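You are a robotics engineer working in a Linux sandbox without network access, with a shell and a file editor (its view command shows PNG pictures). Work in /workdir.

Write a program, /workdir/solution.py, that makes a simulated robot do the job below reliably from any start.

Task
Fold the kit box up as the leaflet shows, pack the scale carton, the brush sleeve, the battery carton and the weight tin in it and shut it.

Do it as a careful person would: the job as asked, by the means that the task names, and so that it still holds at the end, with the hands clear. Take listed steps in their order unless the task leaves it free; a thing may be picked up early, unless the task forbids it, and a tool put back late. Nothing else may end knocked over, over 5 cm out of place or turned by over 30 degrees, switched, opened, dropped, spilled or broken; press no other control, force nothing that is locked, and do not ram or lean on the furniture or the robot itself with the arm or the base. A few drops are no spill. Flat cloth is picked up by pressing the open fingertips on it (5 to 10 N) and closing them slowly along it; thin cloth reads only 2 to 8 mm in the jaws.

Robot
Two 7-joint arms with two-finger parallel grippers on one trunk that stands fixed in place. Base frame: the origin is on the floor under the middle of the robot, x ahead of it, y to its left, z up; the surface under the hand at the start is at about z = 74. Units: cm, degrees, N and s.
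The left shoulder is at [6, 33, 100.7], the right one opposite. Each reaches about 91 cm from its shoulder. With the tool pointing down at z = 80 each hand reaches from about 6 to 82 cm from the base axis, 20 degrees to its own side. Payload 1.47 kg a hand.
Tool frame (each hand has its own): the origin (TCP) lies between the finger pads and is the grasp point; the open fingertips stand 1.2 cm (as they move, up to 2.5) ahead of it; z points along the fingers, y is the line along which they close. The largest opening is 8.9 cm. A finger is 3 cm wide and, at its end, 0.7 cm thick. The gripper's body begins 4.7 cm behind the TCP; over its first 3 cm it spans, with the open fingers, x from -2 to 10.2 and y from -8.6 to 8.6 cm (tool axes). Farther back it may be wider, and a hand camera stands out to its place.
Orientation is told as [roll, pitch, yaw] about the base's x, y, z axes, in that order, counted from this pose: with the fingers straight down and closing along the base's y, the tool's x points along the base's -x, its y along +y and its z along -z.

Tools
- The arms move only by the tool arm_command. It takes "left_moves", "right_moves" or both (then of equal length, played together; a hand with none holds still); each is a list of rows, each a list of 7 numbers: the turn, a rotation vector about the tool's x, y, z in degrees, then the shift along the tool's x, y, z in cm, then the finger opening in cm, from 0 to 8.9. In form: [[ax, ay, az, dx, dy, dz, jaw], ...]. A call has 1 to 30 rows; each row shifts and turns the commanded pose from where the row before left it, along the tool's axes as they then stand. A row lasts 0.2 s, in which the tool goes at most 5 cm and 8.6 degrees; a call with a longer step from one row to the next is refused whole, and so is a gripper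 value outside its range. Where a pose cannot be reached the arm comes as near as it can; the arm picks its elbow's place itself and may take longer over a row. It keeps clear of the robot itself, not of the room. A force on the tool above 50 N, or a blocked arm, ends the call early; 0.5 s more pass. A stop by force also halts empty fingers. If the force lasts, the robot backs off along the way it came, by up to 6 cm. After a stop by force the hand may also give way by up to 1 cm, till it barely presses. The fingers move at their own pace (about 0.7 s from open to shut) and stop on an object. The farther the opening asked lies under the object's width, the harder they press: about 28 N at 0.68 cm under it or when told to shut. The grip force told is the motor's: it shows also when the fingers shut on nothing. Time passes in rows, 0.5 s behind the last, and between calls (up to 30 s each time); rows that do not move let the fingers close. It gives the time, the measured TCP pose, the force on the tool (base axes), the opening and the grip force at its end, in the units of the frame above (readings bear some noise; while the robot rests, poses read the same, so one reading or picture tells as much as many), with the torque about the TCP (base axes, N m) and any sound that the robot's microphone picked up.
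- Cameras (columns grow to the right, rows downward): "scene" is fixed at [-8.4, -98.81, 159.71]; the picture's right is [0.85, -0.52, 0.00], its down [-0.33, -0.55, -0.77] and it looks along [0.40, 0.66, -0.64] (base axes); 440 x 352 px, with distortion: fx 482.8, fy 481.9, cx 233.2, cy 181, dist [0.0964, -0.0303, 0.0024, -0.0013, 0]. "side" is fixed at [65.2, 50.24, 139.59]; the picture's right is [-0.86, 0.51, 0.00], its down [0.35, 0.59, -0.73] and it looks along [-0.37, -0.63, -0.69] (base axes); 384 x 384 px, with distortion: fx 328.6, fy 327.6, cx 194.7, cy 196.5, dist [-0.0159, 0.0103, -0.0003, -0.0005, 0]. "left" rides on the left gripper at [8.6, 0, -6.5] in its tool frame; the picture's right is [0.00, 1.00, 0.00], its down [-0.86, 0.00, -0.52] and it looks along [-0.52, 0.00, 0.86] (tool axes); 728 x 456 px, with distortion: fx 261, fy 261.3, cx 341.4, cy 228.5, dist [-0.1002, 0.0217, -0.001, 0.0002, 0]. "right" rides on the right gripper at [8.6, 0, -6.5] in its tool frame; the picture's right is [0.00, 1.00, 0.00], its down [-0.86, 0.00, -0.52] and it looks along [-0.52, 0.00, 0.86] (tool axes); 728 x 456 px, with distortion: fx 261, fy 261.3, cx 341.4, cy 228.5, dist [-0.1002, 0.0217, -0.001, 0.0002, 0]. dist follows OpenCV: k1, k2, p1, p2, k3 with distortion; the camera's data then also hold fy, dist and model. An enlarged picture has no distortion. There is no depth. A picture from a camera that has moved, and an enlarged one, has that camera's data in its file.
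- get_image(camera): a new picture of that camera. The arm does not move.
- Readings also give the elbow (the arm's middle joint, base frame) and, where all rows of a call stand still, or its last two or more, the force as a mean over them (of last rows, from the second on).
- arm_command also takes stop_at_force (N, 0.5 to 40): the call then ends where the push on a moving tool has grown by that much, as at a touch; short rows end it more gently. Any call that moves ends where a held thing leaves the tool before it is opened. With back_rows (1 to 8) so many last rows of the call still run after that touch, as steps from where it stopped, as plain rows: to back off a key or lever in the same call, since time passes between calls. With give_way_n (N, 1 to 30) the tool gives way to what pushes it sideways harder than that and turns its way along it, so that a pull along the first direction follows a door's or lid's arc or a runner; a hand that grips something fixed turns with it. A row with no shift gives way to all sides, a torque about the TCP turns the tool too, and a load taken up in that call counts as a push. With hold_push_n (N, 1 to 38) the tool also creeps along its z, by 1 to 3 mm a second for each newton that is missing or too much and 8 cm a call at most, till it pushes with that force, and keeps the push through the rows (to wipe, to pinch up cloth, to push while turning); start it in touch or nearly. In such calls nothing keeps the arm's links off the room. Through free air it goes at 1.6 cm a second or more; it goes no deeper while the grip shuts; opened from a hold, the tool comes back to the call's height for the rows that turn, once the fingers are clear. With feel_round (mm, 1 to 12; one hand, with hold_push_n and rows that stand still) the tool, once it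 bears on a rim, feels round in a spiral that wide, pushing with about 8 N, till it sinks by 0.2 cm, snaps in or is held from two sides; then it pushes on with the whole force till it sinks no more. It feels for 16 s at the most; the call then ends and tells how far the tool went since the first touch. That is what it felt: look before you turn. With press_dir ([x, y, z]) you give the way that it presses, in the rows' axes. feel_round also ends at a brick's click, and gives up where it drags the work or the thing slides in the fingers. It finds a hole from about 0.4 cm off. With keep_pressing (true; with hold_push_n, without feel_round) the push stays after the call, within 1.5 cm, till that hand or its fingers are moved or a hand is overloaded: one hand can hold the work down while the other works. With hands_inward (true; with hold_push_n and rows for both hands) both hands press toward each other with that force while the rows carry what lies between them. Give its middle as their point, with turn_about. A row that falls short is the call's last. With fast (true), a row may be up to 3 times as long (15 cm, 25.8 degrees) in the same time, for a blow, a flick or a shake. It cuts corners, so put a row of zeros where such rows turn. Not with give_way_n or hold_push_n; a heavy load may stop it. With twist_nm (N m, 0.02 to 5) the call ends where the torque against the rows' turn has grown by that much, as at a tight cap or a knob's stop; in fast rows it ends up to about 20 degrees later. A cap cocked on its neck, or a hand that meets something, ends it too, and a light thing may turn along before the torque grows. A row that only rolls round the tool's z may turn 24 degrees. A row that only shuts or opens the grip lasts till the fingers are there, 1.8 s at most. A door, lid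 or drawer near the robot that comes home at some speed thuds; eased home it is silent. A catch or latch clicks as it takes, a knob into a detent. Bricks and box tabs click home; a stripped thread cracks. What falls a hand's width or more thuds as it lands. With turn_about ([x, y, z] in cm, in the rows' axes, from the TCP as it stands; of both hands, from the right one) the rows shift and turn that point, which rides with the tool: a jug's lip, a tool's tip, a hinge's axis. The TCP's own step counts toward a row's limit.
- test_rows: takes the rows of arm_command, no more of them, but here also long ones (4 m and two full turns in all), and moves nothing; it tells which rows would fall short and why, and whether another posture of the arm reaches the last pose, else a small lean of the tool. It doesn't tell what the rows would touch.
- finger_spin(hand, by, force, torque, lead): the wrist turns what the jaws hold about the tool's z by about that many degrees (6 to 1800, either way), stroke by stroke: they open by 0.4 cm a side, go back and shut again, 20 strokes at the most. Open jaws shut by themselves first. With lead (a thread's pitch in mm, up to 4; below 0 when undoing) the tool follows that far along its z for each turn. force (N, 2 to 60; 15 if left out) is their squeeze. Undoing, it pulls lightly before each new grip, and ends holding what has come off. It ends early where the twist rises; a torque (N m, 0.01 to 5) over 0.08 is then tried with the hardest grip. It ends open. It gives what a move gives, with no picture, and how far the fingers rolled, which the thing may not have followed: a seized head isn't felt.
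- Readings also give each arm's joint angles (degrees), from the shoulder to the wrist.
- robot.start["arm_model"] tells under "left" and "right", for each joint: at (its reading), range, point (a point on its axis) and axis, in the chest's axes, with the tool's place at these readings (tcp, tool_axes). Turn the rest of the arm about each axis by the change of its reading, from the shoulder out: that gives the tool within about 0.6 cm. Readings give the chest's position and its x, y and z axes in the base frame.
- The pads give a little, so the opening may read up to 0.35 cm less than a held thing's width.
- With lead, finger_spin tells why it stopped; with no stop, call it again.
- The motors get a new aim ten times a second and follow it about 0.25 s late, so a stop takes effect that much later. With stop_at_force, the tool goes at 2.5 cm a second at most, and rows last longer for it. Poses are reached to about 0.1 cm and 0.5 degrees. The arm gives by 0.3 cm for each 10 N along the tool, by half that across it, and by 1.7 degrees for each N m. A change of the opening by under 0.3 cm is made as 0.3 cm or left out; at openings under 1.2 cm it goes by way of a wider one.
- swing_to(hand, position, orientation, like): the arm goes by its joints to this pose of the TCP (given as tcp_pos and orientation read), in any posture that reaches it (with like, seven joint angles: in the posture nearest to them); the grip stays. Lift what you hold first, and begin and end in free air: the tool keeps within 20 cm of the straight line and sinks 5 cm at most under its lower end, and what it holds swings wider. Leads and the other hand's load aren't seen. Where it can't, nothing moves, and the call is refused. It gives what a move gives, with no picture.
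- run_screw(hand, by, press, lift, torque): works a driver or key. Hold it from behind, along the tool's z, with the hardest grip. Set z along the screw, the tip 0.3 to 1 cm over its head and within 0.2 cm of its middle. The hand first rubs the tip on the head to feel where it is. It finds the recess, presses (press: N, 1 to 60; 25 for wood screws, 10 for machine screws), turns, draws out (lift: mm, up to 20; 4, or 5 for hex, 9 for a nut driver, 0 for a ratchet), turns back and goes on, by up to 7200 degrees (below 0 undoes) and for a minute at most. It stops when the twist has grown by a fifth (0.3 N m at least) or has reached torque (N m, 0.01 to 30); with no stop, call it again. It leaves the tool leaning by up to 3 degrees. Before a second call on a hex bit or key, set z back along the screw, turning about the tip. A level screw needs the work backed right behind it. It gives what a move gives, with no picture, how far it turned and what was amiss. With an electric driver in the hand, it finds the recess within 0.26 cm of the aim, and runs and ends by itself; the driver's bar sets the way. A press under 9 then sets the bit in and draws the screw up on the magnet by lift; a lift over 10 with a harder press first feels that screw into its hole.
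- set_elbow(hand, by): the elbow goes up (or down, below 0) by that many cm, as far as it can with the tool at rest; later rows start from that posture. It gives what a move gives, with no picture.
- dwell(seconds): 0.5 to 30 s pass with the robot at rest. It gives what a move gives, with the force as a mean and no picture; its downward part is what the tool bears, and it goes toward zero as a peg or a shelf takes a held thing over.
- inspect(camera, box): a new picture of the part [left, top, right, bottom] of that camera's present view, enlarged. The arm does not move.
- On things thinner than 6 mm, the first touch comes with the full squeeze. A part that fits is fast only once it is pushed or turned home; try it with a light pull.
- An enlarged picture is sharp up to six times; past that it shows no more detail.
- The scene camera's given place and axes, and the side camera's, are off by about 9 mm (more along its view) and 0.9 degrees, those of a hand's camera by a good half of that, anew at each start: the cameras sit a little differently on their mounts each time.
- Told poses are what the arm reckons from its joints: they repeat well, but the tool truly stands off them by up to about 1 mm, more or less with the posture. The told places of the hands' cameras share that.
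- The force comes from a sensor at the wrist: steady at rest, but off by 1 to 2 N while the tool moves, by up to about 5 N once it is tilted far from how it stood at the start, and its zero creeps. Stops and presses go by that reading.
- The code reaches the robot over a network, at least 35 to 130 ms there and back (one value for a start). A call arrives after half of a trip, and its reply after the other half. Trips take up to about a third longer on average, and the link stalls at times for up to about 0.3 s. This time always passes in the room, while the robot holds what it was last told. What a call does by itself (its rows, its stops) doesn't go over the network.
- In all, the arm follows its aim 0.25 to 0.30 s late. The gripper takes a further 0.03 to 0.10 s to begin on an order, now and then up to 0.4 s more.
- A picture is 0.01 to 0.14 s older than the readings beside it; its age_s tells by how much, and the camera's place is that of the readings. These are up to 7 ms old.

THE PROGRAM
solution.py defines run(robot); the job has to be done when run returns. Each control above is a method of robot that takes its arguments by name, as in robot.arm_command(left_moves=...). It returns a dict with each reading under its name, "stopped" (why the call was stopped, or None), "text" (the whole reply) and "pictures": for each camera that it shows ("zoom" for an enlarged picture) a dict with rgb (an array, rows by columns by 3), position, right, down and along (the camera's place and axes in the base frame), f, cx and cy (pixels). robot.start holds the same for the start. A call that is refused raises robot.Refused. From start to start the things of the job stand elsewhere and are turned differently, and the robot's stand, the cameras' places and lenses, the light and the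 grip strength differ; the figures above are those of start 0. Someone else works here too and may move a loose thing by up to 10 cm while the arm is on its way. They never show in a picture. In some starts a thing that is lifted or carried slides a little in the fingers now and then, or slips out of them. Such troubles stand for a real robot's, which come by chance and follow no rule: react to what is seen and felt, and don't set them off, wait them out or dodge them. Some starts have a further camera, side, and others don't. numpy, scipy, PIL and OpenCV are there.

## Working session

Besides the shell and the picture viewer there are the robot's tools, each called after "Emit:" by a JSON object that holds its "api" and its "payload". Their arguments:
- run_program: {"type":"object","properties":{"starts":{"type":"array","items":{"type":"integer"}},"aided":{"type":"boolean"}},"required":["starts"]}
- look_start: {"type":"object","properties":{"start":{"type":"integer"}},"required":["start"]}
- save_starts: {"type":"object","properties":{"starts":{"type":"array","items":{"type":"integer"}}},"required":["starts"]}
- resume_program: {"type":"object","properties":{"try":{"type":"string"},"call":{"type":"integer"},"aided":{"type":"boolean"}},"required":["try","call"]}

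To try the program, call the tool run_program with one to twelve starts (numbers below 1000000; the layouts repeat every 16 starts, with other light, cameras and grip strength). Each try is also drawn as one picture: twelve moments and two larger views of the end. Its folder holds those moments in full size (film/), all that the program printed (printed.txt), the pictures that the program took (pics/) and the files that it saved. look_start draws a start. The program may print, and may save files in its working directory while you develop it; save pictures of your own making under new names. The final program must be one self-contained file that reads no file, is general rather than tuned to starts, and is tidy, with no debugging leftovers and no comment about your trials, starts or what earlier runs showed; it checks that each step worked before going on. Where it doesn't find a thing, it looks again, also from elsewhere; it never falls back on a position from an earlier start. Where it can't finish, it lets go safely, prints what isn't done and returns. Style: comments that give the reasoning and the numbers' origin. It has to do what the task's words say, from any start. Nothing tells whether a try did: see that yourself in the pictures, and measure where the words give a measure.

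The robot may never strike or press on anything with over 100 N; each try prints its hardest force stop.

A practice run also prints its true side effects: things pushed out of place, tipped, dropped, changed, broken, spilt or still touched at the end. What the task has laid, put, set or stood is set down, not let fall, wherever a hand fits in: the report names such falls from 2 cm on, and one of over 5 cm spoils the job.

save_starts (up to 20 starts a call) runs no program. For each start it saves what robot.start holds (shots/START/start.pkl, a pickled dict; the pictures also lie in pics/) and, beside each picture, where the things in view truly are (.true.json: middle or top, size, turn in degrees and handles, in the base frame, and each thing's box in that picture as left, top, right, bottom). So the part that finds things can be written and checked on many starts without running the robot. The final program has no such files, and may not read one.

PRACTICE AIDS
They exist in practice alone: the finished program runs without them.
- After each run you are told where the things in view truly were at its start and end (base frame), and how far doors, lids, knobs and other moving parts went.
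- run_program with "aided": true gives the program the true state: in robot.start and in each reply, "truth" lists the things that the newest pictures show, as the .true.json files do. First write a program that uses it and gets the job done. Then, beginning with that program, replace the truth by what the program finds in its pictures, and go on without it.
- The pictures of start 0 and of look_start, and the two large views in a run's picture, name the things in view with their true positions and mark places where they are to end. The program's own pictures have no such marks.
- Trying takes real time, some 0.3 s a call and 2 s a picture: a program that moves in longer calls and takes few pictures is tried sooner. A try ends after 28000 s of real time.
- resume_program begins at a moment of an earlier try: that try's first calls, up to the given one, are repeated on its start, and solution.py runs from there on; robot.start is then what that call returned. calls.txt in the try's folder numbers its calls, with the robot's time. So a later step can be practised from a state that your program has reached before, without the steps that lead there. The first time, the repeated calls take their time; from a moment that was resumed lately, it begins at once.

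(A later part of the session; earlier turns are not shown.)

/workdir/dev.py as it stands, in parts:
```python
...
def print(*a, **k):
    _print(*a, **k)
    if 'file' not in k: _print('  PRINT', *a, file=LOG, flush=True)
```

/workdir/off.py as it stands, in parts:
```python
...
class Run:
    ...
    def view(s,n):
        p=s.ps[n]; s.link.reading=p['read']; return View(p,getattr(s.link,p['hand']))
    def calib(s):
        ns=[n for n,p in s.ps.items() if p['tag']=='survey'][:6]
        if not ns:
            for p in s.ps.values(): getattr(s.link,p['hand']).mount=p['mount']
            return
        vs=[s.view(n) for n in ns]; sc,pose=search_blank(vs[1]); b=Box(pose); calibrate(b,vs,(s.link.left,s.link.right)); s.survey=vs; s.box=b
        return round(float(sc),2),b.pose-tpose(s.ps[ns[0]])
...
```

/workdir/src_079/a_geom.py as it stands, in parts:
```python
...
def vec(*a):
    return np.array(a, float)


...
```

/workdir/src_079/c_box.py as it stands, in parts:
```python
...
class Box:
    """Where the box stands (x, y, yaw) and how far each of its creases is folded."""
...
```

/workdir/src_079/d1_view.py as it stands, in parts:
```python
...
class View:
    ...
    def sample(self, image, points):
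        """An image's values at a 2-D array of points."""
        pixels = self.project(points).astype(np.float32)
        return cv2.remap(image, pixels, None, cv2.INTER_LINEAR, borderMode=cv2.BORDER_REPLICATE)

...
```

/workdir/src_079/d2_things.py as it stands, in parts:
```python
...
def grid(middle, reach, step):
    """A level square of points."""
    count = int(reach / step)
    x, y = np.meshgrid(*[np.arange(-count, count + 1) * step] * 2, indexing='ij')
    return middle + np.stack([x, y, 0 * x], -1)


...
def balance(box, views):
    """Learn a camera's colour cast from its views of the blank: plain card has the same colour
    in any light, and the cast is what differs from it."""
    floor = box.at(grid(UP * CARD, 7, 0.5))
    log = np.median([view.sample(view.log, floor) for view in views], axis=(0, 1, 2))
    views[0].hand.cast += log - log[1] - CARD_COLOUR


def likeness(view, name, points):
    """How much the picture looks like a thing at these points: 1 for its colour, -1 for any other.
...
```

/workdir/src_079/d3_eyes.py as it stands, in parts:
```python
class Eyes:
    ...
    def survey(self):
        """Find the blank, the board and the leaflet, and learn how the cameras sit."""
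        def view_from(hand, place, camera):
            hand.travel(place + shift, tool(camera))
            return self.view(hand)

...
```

Emit:
{"api": "run_program", "payload": {"starts": [228,215,218,223,224]}}

```text
start 228: the program ran to its end; ended at 1210 s after 634 calls; force stops 0; side effects: none; picture: runs/082_start228/film.png
truly, at the start (base frame, cm): kit box middle [46.3, -10.5, 74.1], turned 176.0 degrees; scale carton middle [60.2, 17.2, 75.9], turned -97.0 degrees; kit box inside top [46.3, -10.6, 74.3], turned 176.0 degrees; brush sleeve middle [52.2, 18.2, 75.7], turned -97.0 degrees; battery carton middle [46.4, 19.9, 75.7], turned -97.0 degrees; weight tin middle [39.7, 18.7, 75.8], turned -97.0 degrees; kit box back wall middle [45.6, -20.8, 74.1], turned to -0.0 degrees (shut 90.0, open 0.0); kit box right side middle [34.0, -9.6, 74.1], turned to 0.0 degrees (shut 90.0, open 0.0); kit box front wall middle [47.0, -0.2, 74.1], turned to -0.0 degrees (shut 90.0, open 0.0); kit box right back ear middle [33.4, -19.9, 74.1], turned to 0.0 degrees (shut 90.0, open 0.0); kit box left side middle [58.6, -11.3, 74.1], turned to 0.0 degrees (shut 90.0, open 0.0); kit box wall top middle [47.2, 2.8, 74.1], turned to -0.0 degrees (shut 90.0, open 0.0); kit box right front ear middle [34.7, 0.6, 74.1], turned to -0.0 degrees (shut 90.0, open 0.0); kit box left back ear middle [57.9, -21.5, 74.1], turned to 0.0 degrees (shut 90.0, open 0.0); kit box inner wall middle [47.4, 5.7, 74.1], turned to -0.0 degrees (shut 90.0, open 0.0); kit box left front ear middle [59.3, -1.1, 74.1], turned to -0.0 degrees (shut 90.0, open 0.0)
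truly, at the end (base frame, cm): kit box middle [45.3, -2.0, 74.1], turned 179.0 degrees; scale carton middle [41.5, -1.9, 75.3], turned -91.0 degrees; kit box inside top [45.3, -2.1, 74.3], turned 179.0 degrees; brush sleeve middle [47.2, -2.0, 75.1], turned -91.0 degrees; battery carton middle [51.1, -5.3, 75.1], turned 179.0 degrees; weight tin middle [51.1, -0.3, 75.2], turned 172.0 degrees; kit box right back ear middle [38.4, -9.2, 76.8], turned to 89.6 degrees (shut 90.0, open 0.0); goods board middle [50.2, 18.4, 74.4], turned -97.0 degrees; kit box back wall middle [45.1, -9.6, 76.8], turned to 90.0 degrees (shut 90.0, open 0.0); kit box wall top middle [45.4, 5.4, 79.4], turned to 90.7 degrees (shut 90.0, open 0.0); kit box right front ear middle [38.7, 5.5, 76.8], turned to 89.6 degrees (shut 90.0, open 0.0); kit box left back ear middle [51.9, -9.5, 76.8], turned to 89.6 degrees (shut 90.0, open 0.0); kit box front wall middle [45.5, 5.7, 76.8], turned to 89.5 degrees (shut 90.0, open 0.0); kit box inner wall middle [45.4, 5.0, 76.8], turned to 88.5 degrees (shut 90.0, open 0.0); kit box lid middle [45.3, -2.5, 79.2], turned to 92.0 degrees (shut 90.0, open 0.0); kit box lid flap middle [45.4, 4.6, 76.8], turned to 88.2 degrees (shut 90.0, open 0.0)
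truly, parts that move: kit box back wall turns from 90 (shut) to 0 (open) degrees: -0 at the start, -0.1 to 90.1 on the way, 90 at the end; kit box right side turns from 90 (shut) to 0 (open) degrees: 0 at the start, 0 to 145.3 on the way, 89.5 at the end; kit box front wall turns from 90 (shut) to 0 (open) degrees: -0 at the start, -0 to 90.6 on the way, 89.5 at the end; kit box right back ear turns from 90 (shut) to 0 (open) degrees: 0 at the start, -25.2 to 145 on the way, 89.6 at the end; kit box left side turns from 90 (shut) to 0 (open) degrees: 0 at the start, 0 to 140.7 on the way, 89.5 at the end; kit box wall top turns from 90 (shut) to 0 (open) degrees: -0 at the start, -0 to 92.4 on the way, 90.7 at the end; kit box right front ear turns from 90 (shut) to 0 (open) degrees: -0 at the start, -25.3 to 140.1 on the way, 89.6 at the end; kit box left back ear turns from 90 (shut) to 0 (open) degrees: 0 at the start, -12.7 to 144.3 on the way, 89.6 at the end
Trying again: the brush sleeve has moved
The box is folded, packed and shut.

start 215: the program ran to its end; ended at 1193 s after 646 calls; force stops 1, the hardest at 50 N; side effects: none; picture: runs/082_start215/film.png
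truly, at the start (base frame, cm): kit box middle [46.5, -15.5, 74.1], turned -179.0 degrees; scale carton middle [54.6, 13.2, 75.9], turned -90.0 degrees; kit box inside top [46.5, -15.7, 74.3], turned -179.0 degrees; brush sleeve middle [46.6, 13.2, 75.7], turned -90.0 degrees; battery carton middle [40.6, 14.1, 75.7], turned -90.0 degrees; weight tin middle [34.1, 12.1, 75.8], turned -90.0 degrees; kit box right side middle [34.2, -15.7, 74.1], turned to 0.0 degrees (shut 90.0, open 0.0); kit box front wall middle [46.4, -5.2, 74.1], turned to -0.0 degrees (shut 90.0, open 0.0); kit box back wall middle [46.7, -25.9, 74.1], turned to -0.0 degrees (shut 90.0, open 0.0); kit box wall top middle [46.3, -2.2, 74.1], turned to -0.0 degrees (shut 90.0, open 0.0); kit box right front ear middle [34.1, -5.5, 74.1], turned to -0.0 degrees (shut 90.0, open 0.0); kit box right back ear middle [34.4, -26.0, 74.1], turned to 0.0 degrees (shut 90.0, open 0.0); kit box left side middle [58.9, -15.4, 74.1], turned to 0.0 degrees (shut 90.0, open 0.0); kit box inner wall middle [46.3, 0.7, 74.1], turned to -0.0 degrees (shut 90.0, open 0.0); kit box left front ear middle [58.7, -5.1, 74.1], turned to -0.0 degrees (shut 90.0, open 0.0); goods board middle [44.6, 13.2, 74.4], turned -90.0 degrees
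truly, at the end (base frame, cm): kit box middle [45.0, -6.8, 74.1], turned -180.0 degrees; scale carton middle [41.2, -7.2, 75.3], turned -90.0 degrees; kit box inside top [45.0, -7.0, 74.3], turned -180.0 degrees; brush sleeve middle [46.9, -7.2, 75.1], turned -90.0 degrees; battery carton middle [40.6, 14.1, 75.7], turned -90.0 degrees; weight tin middle [34.1, 12.1, 75.8], turned -90.0 degrees; kit box lid flap middle [45.1, -28.6, 89.0], turned to 69.4 degrees (shut 90.0, open 0.0); kit box right lid wing middle [35.9, -23.0, 83.9], turned to 90.5 degrees (shut 90.0, open 0.0); kit box lid middle [45.1, -24.0, 82.1], turned to 4.4 degrees (shut 90.0, open 0.0); kit box left lid wing middle [54.2, -22.9, 83.9], turned to 91.1 degrees (shut 90.0, open 0.0); kit box right back ear middle [38.3, -14.4, 76.8], turned to 85.5 degrees (shut 90.0, open 0.0); kit box back wall middle [45.0, -16.6, 75.8], turned to 37.4 degrees (shut 90.0, open 0.0); kit box left back ear middle [51.8, -14.3, 76.8], turned to 85.3 degrees (shut 90.0, open 0.0); goods board middle [44.6, 13.2, 74.4], turned -90.0 degrees; kit box right side middle [35.3, -6.9, 76.8], turned to 89.5 degrees (shut 90.0, open 0.0); kit box wall top middle [44.9, 0.5, 79.4], turned to 91.3 degrees (shut 90.0, open 0.0)
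truly, parts that move: kit box right side turns from 90 (shut) to 0 (open) degrees: 0 at the start, 0 to 145.3 on the way, 89.5 at the end; kit box front wall turns from 90 (shut) to 0 (open) degrees: -0 at the start, -0 to 90.5 on the way, 89.5 at the end; kit box back wall turns from 90 (shut) to 0 (open) degrees: -0 at the start, -0.1 to 37.4 on the way, 37.4 at the end; kit box wall top turns from 90 (shut) to 0 (open) degrees: -0 at the start, -0 to 92.9 on the way, 91.3 at the end; kit box right front ear turns from 90 (shut) to 0 (open) degrees: -0 at the start, -25.3 to 142.1 on the way, 89.6 at the end; kit box right back ear turns from 90 (shut) to 0 (open) degrees: 0 at the start, -25.3 to 144.4 on the way, 85.5 at the end; kit box left side turns from 90 (shut) to 0 (open) degrees: 0 at the start, 0 to 140.6 on the way, 89.4 at the end; kit box inner wall turns from 90 (shut) to 0 (open) degrees: -0 at the start, -3 to 124.7 on the way, 87.9 at the end
Trying again: the battery carton has moved
Trying again: the battery carton has moved
Trying again: the battery carton has moved
Trying again: the battery carton has moved
Trying again: the battery carton has moved
Trying again: the battery carton has moved
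Trying again: the battery carton has moved
Trying again: the battery carton has moved
Trying again: the battery carton has moved
Stopped because the battery carton does not get into the box. Not done: pack the battery carton; pack the weight tin; shut the lid

start 218: the program ran to its end; ended at 1230 s after 635 calls; force stops 0; side effects: none; picture: runs/082_start218/film.png
truly, at the start (base frame, cm): kit box middle [43.1, -18.7, 74.1], turned 154.0 degrees; scale carton middle [54.4, 14.3, 75.9], turned -106.0 degrees; kit box inside top [43.1, -18.8, 74.3], turned 154.0 degrees; brush sleeve middle [46.7, 16.5, 75.7], turned -106.0 degrees; battery carton middle [41.2, 19.1, 75.7], turned -106.0 degrees; weight tin middle [34.4, 18.9, 75.8], turned -106.0 degrees; goods board middle [44.7, 17.0, 74.4], turned -106.0 degrees; kit box front wall middle [47.7, -9.4, 74.1], turned to -0.0 degrees (shut 90.0, open 0.0); kit box wall top middle [49.1, -6.7, 74.1], turned to -0.0 degrees (shut 90.0, open 0.0); kit box inner wall middle [50.4, -4.1, 74.1], turned to -0.0 degrees (shut 90.0, open 0.0); kit box right side middle [32.1, -13.2, 74.1], turned to 0.0 degrees (shut 90.0, open 0.0); kit box right front ear middle [36.7, -4.0, 74.1], turned to -0.0 degrees (shut 90.0, open 0.0); kit box left side middle [54.2, -24.1, 74.1], turned to 0.0 degrees (shut 90.0, open 0.0); kit box left front ear middle [58.7, -15.0, 74.1], turned to -0.0 degrees (shut 90.0, open 0.0); kit box back wall middle [38.5, -27.9, 74.1], turned to -0.0 degrees (shut 90.0, open 0.0); kit box right back ear middle [27.6, -22.4, 74.1], turned to 0.0 degrees (shut 90.0, open 0.0)
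truly, at the end (base frame, cm): kit box middle [41.5, -4.3, 74.1], turned 177.0 degrees; scale carton middle [37.5, -4.3, 75.3], turned -92.0 degrees; kit box inside top [41.5, -4.5, 74.3], turned 177.0 degrees; brush sleeve middle [43.4, -4.5, 75.1], turned -92.0 degrees; battery carton middle [47.2, -7.8, 75.1], turned 177.0 degrees; weight tin middle [47.4, -2.6, 75.2], turned 162.0 degrees; kit box back wall middle [41.1, -12.1, 76.8], turned to 87.5 degrees (shut 90.0, open 0.0); goods board middle [44.7, 17.0, 74.4], turned -106.0 degrees; kit box right back ear middle [34.4, -11.3, 76.8], turned to 89.4 degrees (shut 90.0, open 0.0); kit box left back ear middle [47.9, -12.0, 76.8], turned to 89.4 degrees (shut 90.0, open 0.0); kit box lid middle [41.4, -5.0, 79.6], turned to 91.4 degrees (shut 90.0, open 0.0); kit box wall top middle [41.8, 3.0, 79.4], turned to 90.9 degrees (shut 90.0, open 0.0); kit box right lid wing middle [32.3, -4.3, 77.6], turned to 90.3 degrees (shut 90.0, open 0.0); kit box right front ear middle [35.1, 3.3, 76.8], turned to 89.6 degrees (shut 90.0, open 0.0); kit box front wall middle [41.8, 3.4, 76.8], turned to 89.5 degrees (shut 90.0, open 0.0); kit box right side middle [31.8, -3.9, 76.8], turned to 89.5 degrees (shut 90.0, open 0.0)
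truly, parts that move: kit box front wall turns from 90 (shut) to 0 (open) degrees: -0 at the start, -0 to 90.6 on the way, 89.5 at the end; kit box wall top turns from 90 (shut) to 0 (open) degrees: -0 at the start, -0 to 92.6 on the way, 90.9 at the end; kit box inner wall turns from 90 (shut) to 0 (open) degrees: -0 at the start, -2.4 to 122.1 on the way, 88.3 at the end; kit box right side turns from 90 (shut) to 0 (open) degrees: 0 at the start, 0 to 145.3 on the way, 89.5 at the end; kit box right front ear turns from 90 (shut) to 0 (open) degrees: -0 at the start, -25.5 to 141 on the way, 89.6 at the end; kit box left side turns from 90 (shut) to 0 (open) degrees: 0 at the start, 0 to 140.8 on the way, 89.4 at the end; kit box left front ear turns from 90 (shut) to 0 (open) degrees: -0 at the start, -12.8 to 137.6 on the way, 89.6 at the end; kit box back wall turns from 90 (shut) to 0 (open) degrees: -0 at the start, -0.3 to 89.6 on the way, 87.5 at the end
The box is folded, packed and shut.

start 223: the program ran to its end; ended at 1236 s after 633 calls; force stops 0; side effects: none; picture: runs/082_start223/film.png
truly, at the start (base frame, cm): kit box middle [43.2, -17.9, 74.1], turned 166.0 degrees; scale carton middle [55.5, 19.9, 75.9], turned -89.0 degrees; kit box inside top [43.2, -18.1, 74.3], turned 166.0 degrees; brush sleeve middle [47.5, 19.8, 75.7], turned -89.0 degrees; battery carton middle [41.5, 20.7, 75.7], turned -89.0 degrees; weight tin middle [35.0, 18.7, 75.8], turned -89.0 degrees; goods board middle [45.5, 19.8, 74.4], turned -89.0 degrees; kit box right front ear middle [33.7, -5.0, 74.1], turned to -0.0 degrees (shut 90.0, open 0.0); kit box right side middle [31.2, -15.0, 74.1], turned to 0.0 degrees (shut 90.0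, open 0.0); kit box front wall middle [45.7, -7.9, 74.1], turned to -0.0 degrees (shut 90.0, open 0.0); kit box wall top middle [46.4, -4.9, 74.1], turned to -0.0 degrees (shut 90.0, open 0.0); kit box inner wall middle [47.1, -2.1, 74.1], turned to -0.0 degrees (shut 90.0, open 0.0); kit box right back ear middle [28.8, -24.9, 74.1], turned to 0.0 degrees (shut 90.0, open 0.0); kit box back wall middle [40.8, -27.9, 74.1], turned to -0.0 degrees (shut 90.0, open 0.0); kit box left front ear middle [57.6, -10.8, 74.1], turned to -0.0 degrees (shut 90.0, open 0.0); kit box left side middle [55.2, -20.8, 74.1], turned to 0.0 degrees (shut 90.0, open 0.0)
truly, at the end (base frame, cm): kit box middle [42.3, -0.4, 74.1], turned 179.0 degrees; scale carton middle [38.7, -0.3, 75.3], turned -90.0 degrees; kit box inside top [42.3, -0.6, 74.3], turned 179.0 degrees; brush sleeve middle [44.3, -0.6, 75.1], turned -91.0 degrees; battery carton middle [48.2, -3.7, 75.1], turned 179.0 degrees; weight tin middle [48.2, 1.3, 75.2], turned -180.0 degrees; goods board middle [45.5, 19.8, 74.4], turned -89.0 degrees; kit box wall top middle [42.4, 6.9, 79.4], turned to 90.9 degrees (shut 90.0, open 0.0); kit box back wall middle [42.2, -8.2, 76.8], turned to 87.6 degrees (shut 90.0, open 0.0); kit box right back ear middle [35.4, -7.7, 76.8], turned to 89.5 degrees (shut 90.0, open 0.0); kit box right front ear middle [35.7, 7.0, 76.8], turned to 89.6 degrees (shut 90.0, open 0.0); kit box front wall middle [42.4, 7.2, 76.8], turned to 89.5 degrees (shut 90.0, open 0.0); kit box inner wall middle [42.4, 6.5, 76.8], turned to 88.3 degrees (shut 90.0, open 0.0); kit box lid flap middle [42.4, 6.1, 77.1], turned to 87.0 degrees (shut 90.0, open 0.0); kit box left back ear middle [48.9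, -7.9, 76.8], turned to 89.5 degrees (shut 90.0, open 0.0); kit box left front ear middle [49.2, 6.8, 76.8], turned to 89.6 degrees (shut 90.0, open 0.0)
truly, parts that move: kit box right front ear turns from 90 (shut) to 0 (open) degrees: -0 at the start, -27.3 to 139.1 on the way, 89.6 at the end; kit box right side turns from 90 (shut) to 0 (open) degrees: 0 at the start, 0 to 146 on the way, 89.5 at the end; kit box front wall turns from 90 (shut) to 0 (open) degrees: -0 at the start, -0 to 90.5 on the way, 89.5 at the end; kit box wall top turns from 90 (shut) to 0 (open) degrees: -0 at the start, -0 to 92.5 on the way, 90.9 at the end; kit box inner wall turns from 90 (shut) to 0 (open) degrees: -0 at the start, -2.2 to 121.6 on the way, 88.3 at the end; kit box right back ear turns from 90 (shut) to 0 (open) degrees: 0 at the start, -27.2 to 145.4 on the way, 89.5 at the end; kit box back wall turns from 90 (shut) to 0 (open) degrees: -0 at the start, -0.3 to 89.9 on the way, 87.6 at the end; kit box left front ear turns from 90 (shut) to 0 (open) degrees: -0 at the start, -14.5 to 139.1 on the way, 89.6 at the end
The box is folded, packed and shut.

start 224: the program ran to its end; ended at 1203 s after 622 calls; force stops 0; side effects: none; picture: runs/082_start224/film.png
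truly, at the start (base frame, cm): kit box middle [37.5, -12.6, 74.1], turned -176.0 degrees; scale carton middle [52.7, 16.9, 75.9], turned -87.0 degrees; kit box inside top [37.5, -12.8, 74.3], turned -176.0 degrees; brush sleeve middle [44.7, 16.5, 75.7], turned -87.0 degrees; battery carton middle [38.6, 17.2, 75.7], turned -87.0 degrees; weight tin middle [32.2, 14.9, 75.8], turned -87.0 degrees; kit box left side middle [49.8, -11.7, 74.1], turned to 0.0 degrees (shut 90.0, open 0.0); kit box left back ear middle [50.5, -22.0, 74.1], turned to 0.0 degrees (shut 90.0, open 0.0); kit box back wall middle [38.2, -22.9, 74.1], turned to -0.0 degrees (shut 90.0, open 0.0); kit box left front ear middle [49.0, -1.5, 74.1], turned to -0.0 degrees (shut 90.0, open 0.0); kit box front wall middle [36.7, -2.3, 74.1], turned to -0.0 degrees (shut 90.0, open 0.0); kit box wall top middle [36.5, 0.7, 74.1], turned to -0.0 degrees (shut 90.0, open 0.0); goods board middle [42.7, 16.4, 74.4], turned -87.0 degrees; kit box right side middle [25.2, -13.5, 74.1], turned to 0.0 degrees (shut 90.0, open 0.0); kit box inner wall middle [36.3, 3.6, 74.1], turned to -0.0 degrees (shut 90.0, open 0.0); kit box left lid wing middle [50.1, -32.2, 74.1], turned to 0.0 degrees (shut 90.0, open 0.0)
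truly, at the end (base frame, cm): kit box middle [41.3, -3.8, 74.1], turned -180.0 degrees; scale carton middle [37.6, -4.2, 75.3], turned -90.0 degrees; kit box inside top [41.3, -3.9, 74.3], turned -180.0 degrees; brush sleeve middle [43.3, -4.1, 75.1], turned -90.0 degrees; battery carton middle [47.2, -6.9, 75.1], turned 180.0 degrees; weight tin middle [47.0, -1.8, 75.2], turned -177.0 degrees; goods board middle [42.7, 16.4, 74.4], turned -87.0 degrees; kit box back wall middle [41.3, -11.5, 76.8], turned to 87.6 degrees (shut 90.0, open 0.0); kit box left back ear middle [48.1, -11.1, 76.8], turned to 89.5 degrees (shut 90.0, open 0.0); kit box lid middle [41.3, -4.5, 79.5], turned to 92.1 degrees (shut 90.0, open 0.0); kit box wall top middle [41.3, 3.6, 79.4], turned to 91.3 degrees (shut 90.0, open 0.0); kit box right lid wing middle [32.1, -4.2, 77.5], turned to 90.6 degrees (shut 90.0, open 0.0); kit box front wall middle [41.3, 3.9, 76.8], turned to 89.5 degrees (shut 90.0, open 0.0); kit box lid flap middle [41.3, 2.7, 77.3], turned to 87.6 degrees (shut 90.0, open 0.0); kit box inner wall middle [41.3, 3.2, 76.8], turned to 87.9 degrees (shut 90.0, open 0.0); kit box right side middle [31.6, -3.8, 76.8], turned to 89.5 degrees (shut 90.0, open 0.0)
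truly, parts that move: kit box left side turns from 90 (shut) to 0 (open) degrees: 0 at the start, 0 to 140.7 on the way, 89.5 at the end; kit box left back ear turns from 90 (shut) to 0 (open) degrees: 0 at the start, -12.5 to 145.4 on the way, 89.5 at the end; kit box back wall turns from 90 (shut) to 0 (open) degrees: -0 at the start, -0.7 to 89.5 on the way, 87.6 at the end; kit box left front ear turns from 90 (shut) to 0 (open) degrees: -0 at the start, -12.6 to 138 on the way, 89.6 at the end; kit box front wall turns from 90 (shut) to 0 (open) degrees: -0 at the start, -0 to 90.6 on the way, 89.5 at the end; kit box wall top turns from 90 (shut) to 0 (open) degrees: -0 at the start, -0 to 92.9 on the way, 91.3 at the end; kit box right side turns from 90 (shut) to 0 (open) degrees: 0 at the start, 0 to 145.2 on the way, 89.5 at the end; kit box inner wall turns from 90 (shut) to 0 (open) degrees: -0 at the start, -2.7 to 121.3 on the way, 87.9 at the end
The box is folded, packed and shut.
```

```bash
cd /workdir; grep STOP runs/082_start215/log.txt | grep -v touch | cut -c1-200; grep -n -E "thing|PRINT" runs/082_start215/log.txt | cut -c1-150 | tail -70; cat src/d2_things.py
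```

```text
252 t520 roll_front_wall:1179  L(3.6 7.9 8.8) F(-2 1 1) w4.68 J[58 36 -32 106 82 64 -27] STOP row 5 (right hand): the force on the tool passed its limit at 50 N (the reading
256 t530 roll_front_wall:1182  L(3.5 6.5 5.9) F(-0 -3 2) w2.92 J[70 46 -40 89 51 65 10] STOP row 4 (left hand): the held thing left the tool
34:  thing board 0.76 at 44.5,13.1,74.0 0
293:256 t530 roll_front_wall:1182  L(3.5 6.5 5.9) F(-0 -3 2) w2.92 J[70 46 -40 89 51 65 10] STOP row 4 (left hand): the held thing left the tool
521:  thing scale carton -0.48 at 42.8,4.0,74.0 93
527:  thing board 0.78 at 44.5,13.1,74.0 180
528:  thing scale carton 0.72 at 54.8,13.1,74.9 90
533:  thing scale carton 0.70 at 54.7,13.2,74.9 90
543:  thing scale carton 0.65 at 41.4,-7.3,81.0 90
553:  thing scale carton 0.74 at 41.3,-7.3,74.3 89
558:  thing brush sleeve -0.19 at 41.5,-7.8,74.3 110
564:  thing board 0.90 at 44.5,13.1,74.0 180
565:  thing brush sleeve 0.88 at 46.7,13.1,74.9 89
570:  thing brush sleeve 0.77 at 46.7,13.1,74.9 90
580:  thing brush sleeve 0.70 at 46.8,-7.6,81.1 89
590:  thing brush sleeve 0.83 at 46.9,-7.3,74.3 89
595:  thing battery carton -0.08 at 42.7,-9.8,74.3 90
601:  thing board 0.92 at 44.5,13.1,74.0 180
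602:  thing battery carton 0.75 at 40.6,14.0,74.9 92
607:  thing battery carton 0.32 at 39.6,15.4,74.9 -4
608:  PRINT Trying again: the battery carton has moved
615:  thing battery carton -0.12 at 42.7,-9.9,74.3 90
621:  thing board 0.90 at 44.5,13.1,74.0 -0
622:  thing battery carton 0.76 at 40.6,14.1,74.9 92
627:  thing battery carton 0.31 at 39.6,15.3,74.9 -2
628:  PRINT Trying again: the battery carton has moved
635:  thing battery carton -0.07 at 42.7,-9.9,74.3 90
641:  thing board 0.91 at 44.5,13.1,74.0 180
642:  thing battery carton 0.75 at 40.6,14.1,74.9 92
647:  thing battery carton 0.31 at 39.6,15.3,74.9 -1
648:  PRINT Trying again: the battery carton has moved
655:  thing battery carton -0.05 at 42.7,-9.8,74.3 90
661:  thing board 0.91 at 44.5,12.9,74.0 -0
662:  thing battery carton 0.76 at 40.6,14.0,74.9 91
667:  thing battery carton 0.31 at 39.6,15.4,74.9 -4
668:  PRINT Trying again: the battery carton has moved
675:  thing battery carton -0.12 at 42.7,-9.9,74.3 90
681:  thing board 0.92 at 44.5,13.1,74.0 0
682:  thing battery carton 0.75 at 40.6,14.1,74.9 92
687:  thing battery carton 0.31 at 39.6,15.3,74.9 -3
688:  PRINT Trying again: the battery carton has moved
695:  thing battery carton -0.13 at 42.7,-9.9,74.3 90
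701:  thing board 0.91 at 44.5,13.0,74.0 -0
702:  thing battery carton 0.75 at 40.6,14.1,74.9 91
707:  thing battery carton 0.30 at 39.6,15.4,74.9 -2
708:  PRINT Trying again: the battery carton has moved
715:  thing battery carton -0.07 at 42.7,-9.9,74.3 90
721:  thing board 0.92 at 44.5,13.1,74.0 180
722:  thing battery carton 0.74 at 40.6,14.1,74.9 91
727:  thing battery carton 0.30 at 39.6,15.4,74.9 -5
728:  PRINT Trying again: the battery carton has moved
735:  thing battery carton -0.03 at 42.7,-9.9,74.3 91
741:  thing board 0.91 at 44.5,13.0,74.0 -0
742:  thing battery carton 0.76 at 40.6,14.0,74.9 92
747:  thing battery carton 0.32 at 39.6,15.4,74.9 -5
748:  PRINT Trying again: the battery carton has moved
755:  thing battery carton -0.02 at 42.7,-9.8,74.3 90
761:  thing board 0.92 at 44.5,13.1,74.0 180
762:  thing battery carton 0.75 at 40.6,14.0,74.9 92
767:  thing battery carton 0.31 at 39.6,15.4,74.9 -3
768:  PRINT Trying again: the battery carton has moved
771:  PRINT Stopped because the battery carton does not get into the box. Not done: pack the battery carton; pack the weight tin; shut the lid
# ---------------------------------------------------------------------- seeing the other things

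# Length, width and height.
SIZES = {'scale carton': (10.0, 5.6, 2.1), 'brush sleeve': (9.6, 2.2, 1.7),
         'battery carton': (4.8, 2.4, 1.7), 'weight tin': (4.2, 4.2, 1.9), 'board': (29.0, 17.0, 0.9)}
# Colours as log(red / green), log(blue / green), read from pictures. The scale carton is dark grey.
COLOURS = {'brush sleeve': vec(-0.45, 0.02), 'battery carton': vec(-0.55, -0.46),
           'weight tin': vec(0.85, -0.14), 'board': vec(-0.08, -0.28), 'card or table': vec(0.27, -0.36)}
CARD_COLOUR = vec(0.17, 0, -0.29)   # its red, green and blue under white light, as logarithms
SEEN = 0.25     # a good scores 0.3 in full glare and 0.7 without; the print on other things, 0.15


def grid(middle, reach, step):
    """A level square of points."""
    count = int(reach / step)
    x, y = np.meshgrid(*[np.arange(-count, count + 1) * step] * 2, indexing='ij')
    return middle + np.stack([x, y, 0 * x], -1)


def rectangle(length, width):
    """Points round a rectangle, a centimetre apart at most."""
    corners = np.array([(1, 1, 0), (1, -1, 0), (-1, -1, 0), (-1, 1, 0)]) * (length, width, 0) / 2
    return np.array([a + (b - a) * t for a, b in zip(corners, np.roll(corners, 1, 0))
                     for t in sweep(0, 1, 1 / norm(b - a))])


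def outline(name, place, yaw):
    """Points round a thing's foot."""
    length, width, _ = SIZES[name]
    if name == 'weight tin':
        return place + np.array([rot(UP, a) @ U for a in range(0, 360, 20)]) * width / 2
    return place + rectangle(length, width) @ rot(UP, yaw).T


def balance(box, views):
    """Learn a camera's colour cast from its views of the blank: plain card has the same colour
    in any light, and the cast is what differs from it."""
    floor = box.at(grid(UP * CARD, 7, 0.5))
    log = np.median([view.sample(view.log, floor) for view in views], axis=(0, 1, 2))
    views[0].hand.cast += log - log[1] - CARD_COLOUR


def likeness(view, name, points):
    """How much the picture looks like a thing at these points: 1 for its colour, -1 for any other.
    White print and glare may be anything, and so may what is hidden."""
    log = cv2.GaussianBlur(view.sample(view.log, points), (0, 0), 0.7)
    colour = log[..., ::2] - log[..., 1:2]
    misfits, depths = {'grey': norm(colour)}, {}
    for other, typical in COLOURS.items():
        # Shadow deepens a colour, and gloss pales that of the goods.
        palest = 0.2 if other == name != 'board' else 0.7
        depths[other] = np.clip(colour @ typical / (typical @ typical), palest, 1.5)
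        misfits[other] = norm(colour - depths[other][..., None] * typical)
    misfits['board'] += np.maximum(log.mean(-1) - 5.1, 0)   # it is matt: bright green is a good in glare
    share = dict(zip(misfits, softmax(-np.array([*misfits.values()]) / 0.04, axis=0)))
    white = share['grey'] * expit((log.mean(-1) - 4.9) / 0.1)
    if name == 'scale carton':
        own, sure = share['grey'] - white, 1
    elif name == 'board':
        own = 1 - share['card or table'] - white
        sure = 1 - share['grey'] - share['weight tin']
    else:
        own, sure = share[name], np.minimum(depths[name] / 0.6, 1)
    return (own * sure + 0.2 * white - (1 - own - white)) * view.shows(points)


def find_thing(view, name, middle, reach, level):
    """Look for a thing around a point: (score, place of its foot, yaw). The score is how much its
    outline has its colour, less how much the surroundings do. level tells the ground's height."""
    length, width, height = SIZES[name]
    step, size = width / 12, length / 2 + width
    points = grid(vec(*middle[:2], level(middle) + height * 0.7), reach + size, step)
    like = likeness(view, name, points).astype(np.float32)
    patch, best = grid(np.zeros(3), size, step), (-np.inf,)
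    for yaw in range(0, 180, 6):
        beyond = (np.abs(patch @ rot(UP, yaw))[..., :2] - (length / 2, width / 2)).max(-1) / width
        inside, ring = [(mask / mask.sum()).astype(np.float32)
                        for mask in (beyond < 0, (beyond > 0.2) & (beyond < 0.5))]
        score = cv2.filter2D(like, -1, inside) - cv2.filter2D(np.maximum(like, 0), -1, ring)
        score[norm(points[..., :2] - middle[:2]) > reach] = -np.inf
        best = max(best, (score.max(), *points.reshape(-1, 3)[score.argmax(), :2], yaw))

    # The side faces show too, so fit the whole body's outline as the camera sees it.
    start, foot = vec(*best[1:]), level(vec(*best[1:3], 0))
    points = grid(vec(*start[:2], foot + height), size, step / 2)
    like = likeness(view, name, points)

    def beyond_outline(change):
        x, y, yaw = start + change
        top = outline(name, vec(x, y, foot + height), yaw)
        bottom = view.eye + (top - UP * height - view.eye) * (1 - height / (view.eye[2] - foot))
        planes = np.unique(ConvexHull(np.vstack([top, bottom])[:, :2]).equations.round(3), axis=0)
        return (points[..., :2] @ planes[:, :2].T + planes[:, 2]).max(-1)

    fit = minimize(lambda change: -(like * expit(-4 * beyond_outline(change) / step)).sum(), np.zeros(3),
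                   method='Nelder-Mead', bounds=[(-1.2, 1.2), (-1.2, 1.2), (-12, 12)],
                   options=dict(initial_simplex=np.diag([0.4, 0.4, 4, 0])[:, :3], xatol=0.03, fatol=1))
    beyond = beyond_outline(fit.x) / step
    score = like[beyond < 0].mean() - np.maximum(like, 0)[(beyond > 1.5) & (beyond < 4)].mean()
    x, y, yaw = start + fit.x
    return score, vec(x, y, foot), yaw


def find_leaflet(views):
    """The foot of the leaflet's stand, where brown table ends and white paper begins, as
    (contrast, x at y = 0, slope)."""
    x, y = np.meshgrid(np.arange(48, 90, 0.25), np.arange(-35, 15), indexing='ij')
    best = (0, np.inf, 0)
    for slope in sweep(-0.3, 0.3, 0.02):
        points = np.stack([x + slope * y, y, np.full_like(x, TABLE)], -1)
        total = 0
        for view in views:
            log = view.sample(view.log, points)
            step = gaussian_filter1d(log[..., 2] - log[..., 0], 2.5, axis=0, order=1) * 6
            total = total + np.clip(step, -0.3, 0.3) * view.shows(points)
        profile = total.mean(1) / len(views)
        best = max(best, (profile.max(), x[profile.argmax(), 0], slope))
    return best
```

```bash
cd /workdir && sed -n 598,612p runs/082_start215/log.txt | cut -c1-160; cat off.py; cat show.py | head -30
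```

```text
520 t1000 find_good:844  L(-0.6 19.0 21.9) F(-1 -0 -1) w8.89 J[-4 -6 32 124 4 61 116]
521 t1001 find_good:844  L(-0.6 19.1 22.0) F(-1 -0 -1) w8.89 J[-4 -6 32 124 4 61 116]
522 t1001 view:757 get_image
  thing board 0.92 at 44.5,13.1,74.0 180
  thing battery carton 0.75 at 40.6,14.0,74.9 92
523 t1003 pick:1430  L(-4.7 21.2 14.2) F(-1 -0 -1) w4.84 J[-3 -9 32 140 6 48 116]
524 t1004 pick:1430  L(-4.6 21.0 14.2) F(-1 -0 -1) w4.84 J[-3 -8 32 140 6 48 116]
525 t1008 pick:1431  L(-4.6 21.1 6.7) F(-1 -0 -1) w4.84 J[-4 3 32 144 -3 34 123]
526 t1008 view:757 get_image
  thing battery carton 0.32 at 39.6,15.4,74.9 -4
  PRINT Trying again: the battery carton has moved
527 t1009 pack:1511  L(-4.6 21.0 9.8) F(-1 -0 -1) w4.84 J[-4 -2 32 143 2 39 119]
528 t1010 pack:1511  L(-4.6 21.0 22.0) F(-1 -0 -1) w4.84 J[-2 -16 29 133 9 61 113]
529 t1012 look:826  L(0.1 -3.0 21.9) F(-1 -0 -1) w4.84 J[16 27 41 89 -19 71 149]
530 t1013 look:826  L(-0.1 -3.0 22.0) F(-1 0 -1) w4.84 J[16 27 41 89 -19 71 149]
# offline harness
import pickle,glob,sys,time,types
src=''.join(open(f).read() for f in sorted(glob.glob('/workdir/src/*.py')))
exec(compile(src,'src','exec'))
from PIL import Image
np.set_printoptions(precision=2,suppress=True,linewidth=200)
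NAMES = {'near side': 'right side', 'far side': 'left side', 'near wing': 'right lid wing', 'far wing': 'left lid wing', 'flap': 'lid flap',
         'near front ear': 'right front ear', 'far front ear': 'left front ear', 'near back ear': 'right back ear', 'far back ear': 'left back ear'}
def tpose(p): t=p['truth']['kit box']; return vec(*t['centre'][:2],(t['yaw']+360)%360-180)
def tang(p): return {n:p['truth']['kit box '+NAMES.get(n,n)]['now'] for n in CREASES if 'kit box '+NAMES.get(n,n) in p['truth']}
class Run:
    def __init__(s,name):
        s.d=sorted(glob.glob(f'/workdir/runs/{name}*'))[-1]; s.ps={int(f[-8:-4]):pickle.load(open(f,'rb')) for f in sorted(glob.glob(s.d+'/p*.pkl'))}
        s.link=Link(types.SimpleNamespace(start=next(iter(s.ps.values()))['read']))
    def view(s,n):
        p=s.ps[n]; s.link.reading=p['read']; return View(p,getattr(s.link,p['hand']))
    def calib(s):
        ns=[n for n,p in s.ps.items() if p['tag']=='survey'][:6]
        if not ns:
            for p in s.ps.values(): getattr(s.link,p['hand']).mount=p['mount']
            return
        vs=[s.view(n) for n in ns]; sc,pose=search_blank(vs[1]); b=Box(pose); calibrate(b,vs,(s.link.left,s.link.right)); s.survey=vs; s.box=b
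        return round(float(sc),2),b.pose-tpose(s.ps[ns[0]])
def draw(box,w):
    im=cv2.resize(w.rgb,None,fx=2,fy=2,interpolation=cv2.INTER_CUBIC); P,T,D=box_lines(box,w)
    for p,t,d in zip(P,T,D):
        a,b=[tuple(np.rint((w.project(p+k*t)*2+0.5)*16).astype(int).tolist()) for k in(-.3,.3)]; cv2.line(im,a,b,(0,0,255) if d else (0,255,0),1,cv2.LINE_AA,4)
    return im
import pickle,glob,sys
from PIL import Image, ImageDraw
d=sorted(glob.glob(f'runs/{sys.argv[1]}*'))[-1]
if len(sys.argv)==2:
    print(' | '.join(f"{f[-8:-4]} {(p:=pickle.load(open(f,'rb')))['hand'][0]} {p['tag'][:22]}" for f in sorted(glob.glob(d+'/p*.pkl'))))
else:
    ims=[]
    for n in sys.argv[2:]:
        p=pickle.load(open(f'{d}/p{int(n):04d}.pkl','rb')); im=Image.fromarray(p['rgb']); ImageDraw.Draw(im).text((3,3),n+p['tag'],fill=(255,255,0)); ims.append(im)
    W=Image.new('RGB',(728*min(2,len(ims)),456*((len(ims)+1)//2)))
    for k,im in enumerate(ims): W.paste(im,(k%2*728,k//2*456))
    W.save('v/m.png')
```

```bash
cd /workdir && python3 show.py 082_start215 522 526 && python3 show.py 082_start215 | tr '|' '\n' | tail -40 | head -14
```

```text
 0424 l look hold 
 0432 r look raise_back_wall 
 0453 r look raise_back_wall 
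 0461 l look find_good 
 0466 l find_good pack 
 0470 l pick pack 
 0478 l set_down pack 
 0486 l look find_good 
 0489 l look find_good 
 0494 l find_good pack 
 0498 l pick pack 
 0506 l set_down pack 
 0514 l look find_good 
 0517 l look find_good 
```

View /workdir/v/m.png

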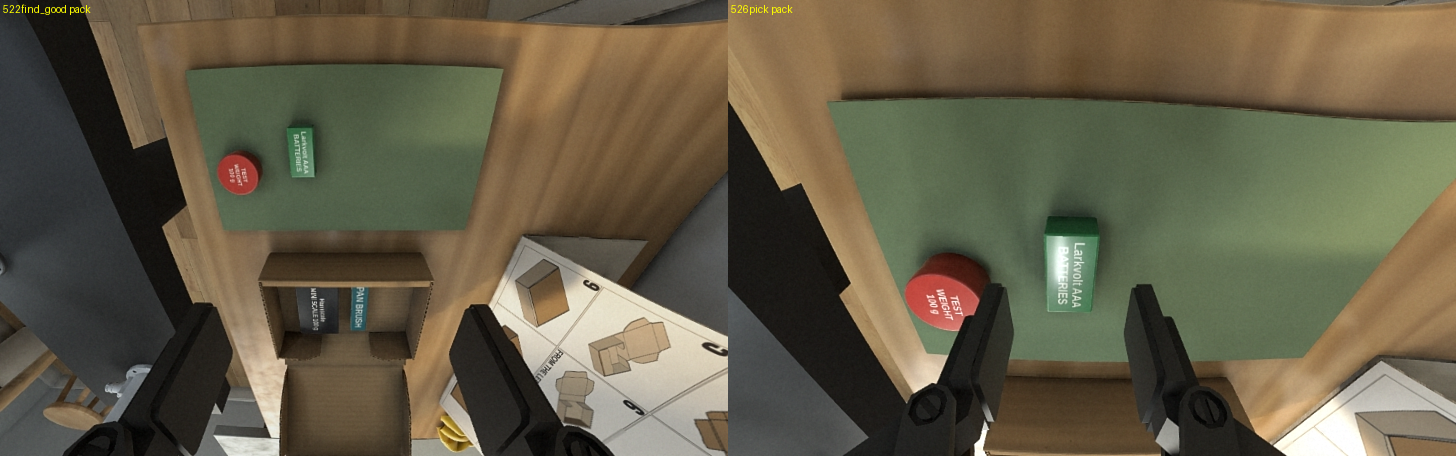

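```bash
cd /workdir && cat > t24.py <<'E'
from off import *
r=Run('082_start215'); r.calib()
ns=[k for k,q in r.ps.items() if q['tag'].startswith('view_from') and q['hand']=='left']
first=min(k for k,q in r.ps.items() if q['state'])
balance(Box(r.ps[first]['state'][0]),[r.view(k) for k in ns]); print(r.link.left.cast)
out=[]
for n in (522,526):
    w=r.view(n); pts=grid(vec(40.6,14,76.6),7,0.04)
    like=likeness(w,'battery carton',pts); rgb=w.sample(w.rgb.astype(np.float32),pts)
    out.append(np.hstack([rgb,np.repeat(((like+1)*127)[...,None],3,2)]))
    log=w.sample(w.log,pts); col=log[...,::2]-log[...,1:2]
    for dx,dy in ((0,2.8),(0.9,1.5),(0.9,-1.5),(-0.9,1),(-2,1.5),(-2,3),(2.5,2),(0,5),(4,0),(-0.9,-2)):
        i,j=175+int(dx/.04),175+int(dy/.04); print(n,(dx,dy),col[i-3:i+3,j-3:j+3].mean((0,1)),log[i-3:i+3,j-3:j+3].mean().round(2),like[i-3:i+3,j-3:j+3].mean().round(2))
Image.fromarray(np.vstack(out).clip(0,255).astype(np.uint8)).save('v/m.png')
E
python3 t24.py
```

```text
[ 0.01  0.   -0.04]
522 (0, 2.8) [-0.24 -0.25] 3.94 0.63
522 (0.9, 1.5) [-0.46 -0.28] 4.62 0.99
522 (0.9, -1.5) [-0.29 -0.16] 4.9 0.65
522 (-0.9, 1) [-0.53 -0.33] 4.5 1.0
522 (-2, 1.5) [-0.15 -0.2 ] 4.49 0.06
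522 (-2, 3) [-0.13 -0.2 ] 4.54 -0.2
522 (2.5, 2) [-0.14 -0.23] 4.42 -0.33
522 (0, 5) [-0.14 -0.23] 4.47 -0.38
522 (4, 0) [-0.15 -0.22] 4.55 -0.16
522 (-0.9, -2) [-0.4  -0.26] 4.69 0.98
526 (0, 2.8) [-0.63 -0.42] 3.82 1.0
526 (0.9, 1.5) [-0.34 -0.2 ] 4.81 0.84
526 (0.9, -1.5) [-0.43 -0.28] 4.68 0.99
526 (-0.9, 1) [-0.18 -0.09] 5.16 0.4
526 (-2, 1.5) [-0.16 -0.17] 4.51 0.33
526 (-2, 3) [-0.16 -0.19] 4.54 0.27
526 (2.5, 2) [-0.15 -0.2 ] 4.57 -0.03
526 (0, 5) [-0.15 -0.21] 4.49 0.01
526 (4, 0) [-0.13 -0.24] 4.65 0.0
526 (-0.9, -2) [-0.29 -0.19] 4.89 0.77
```

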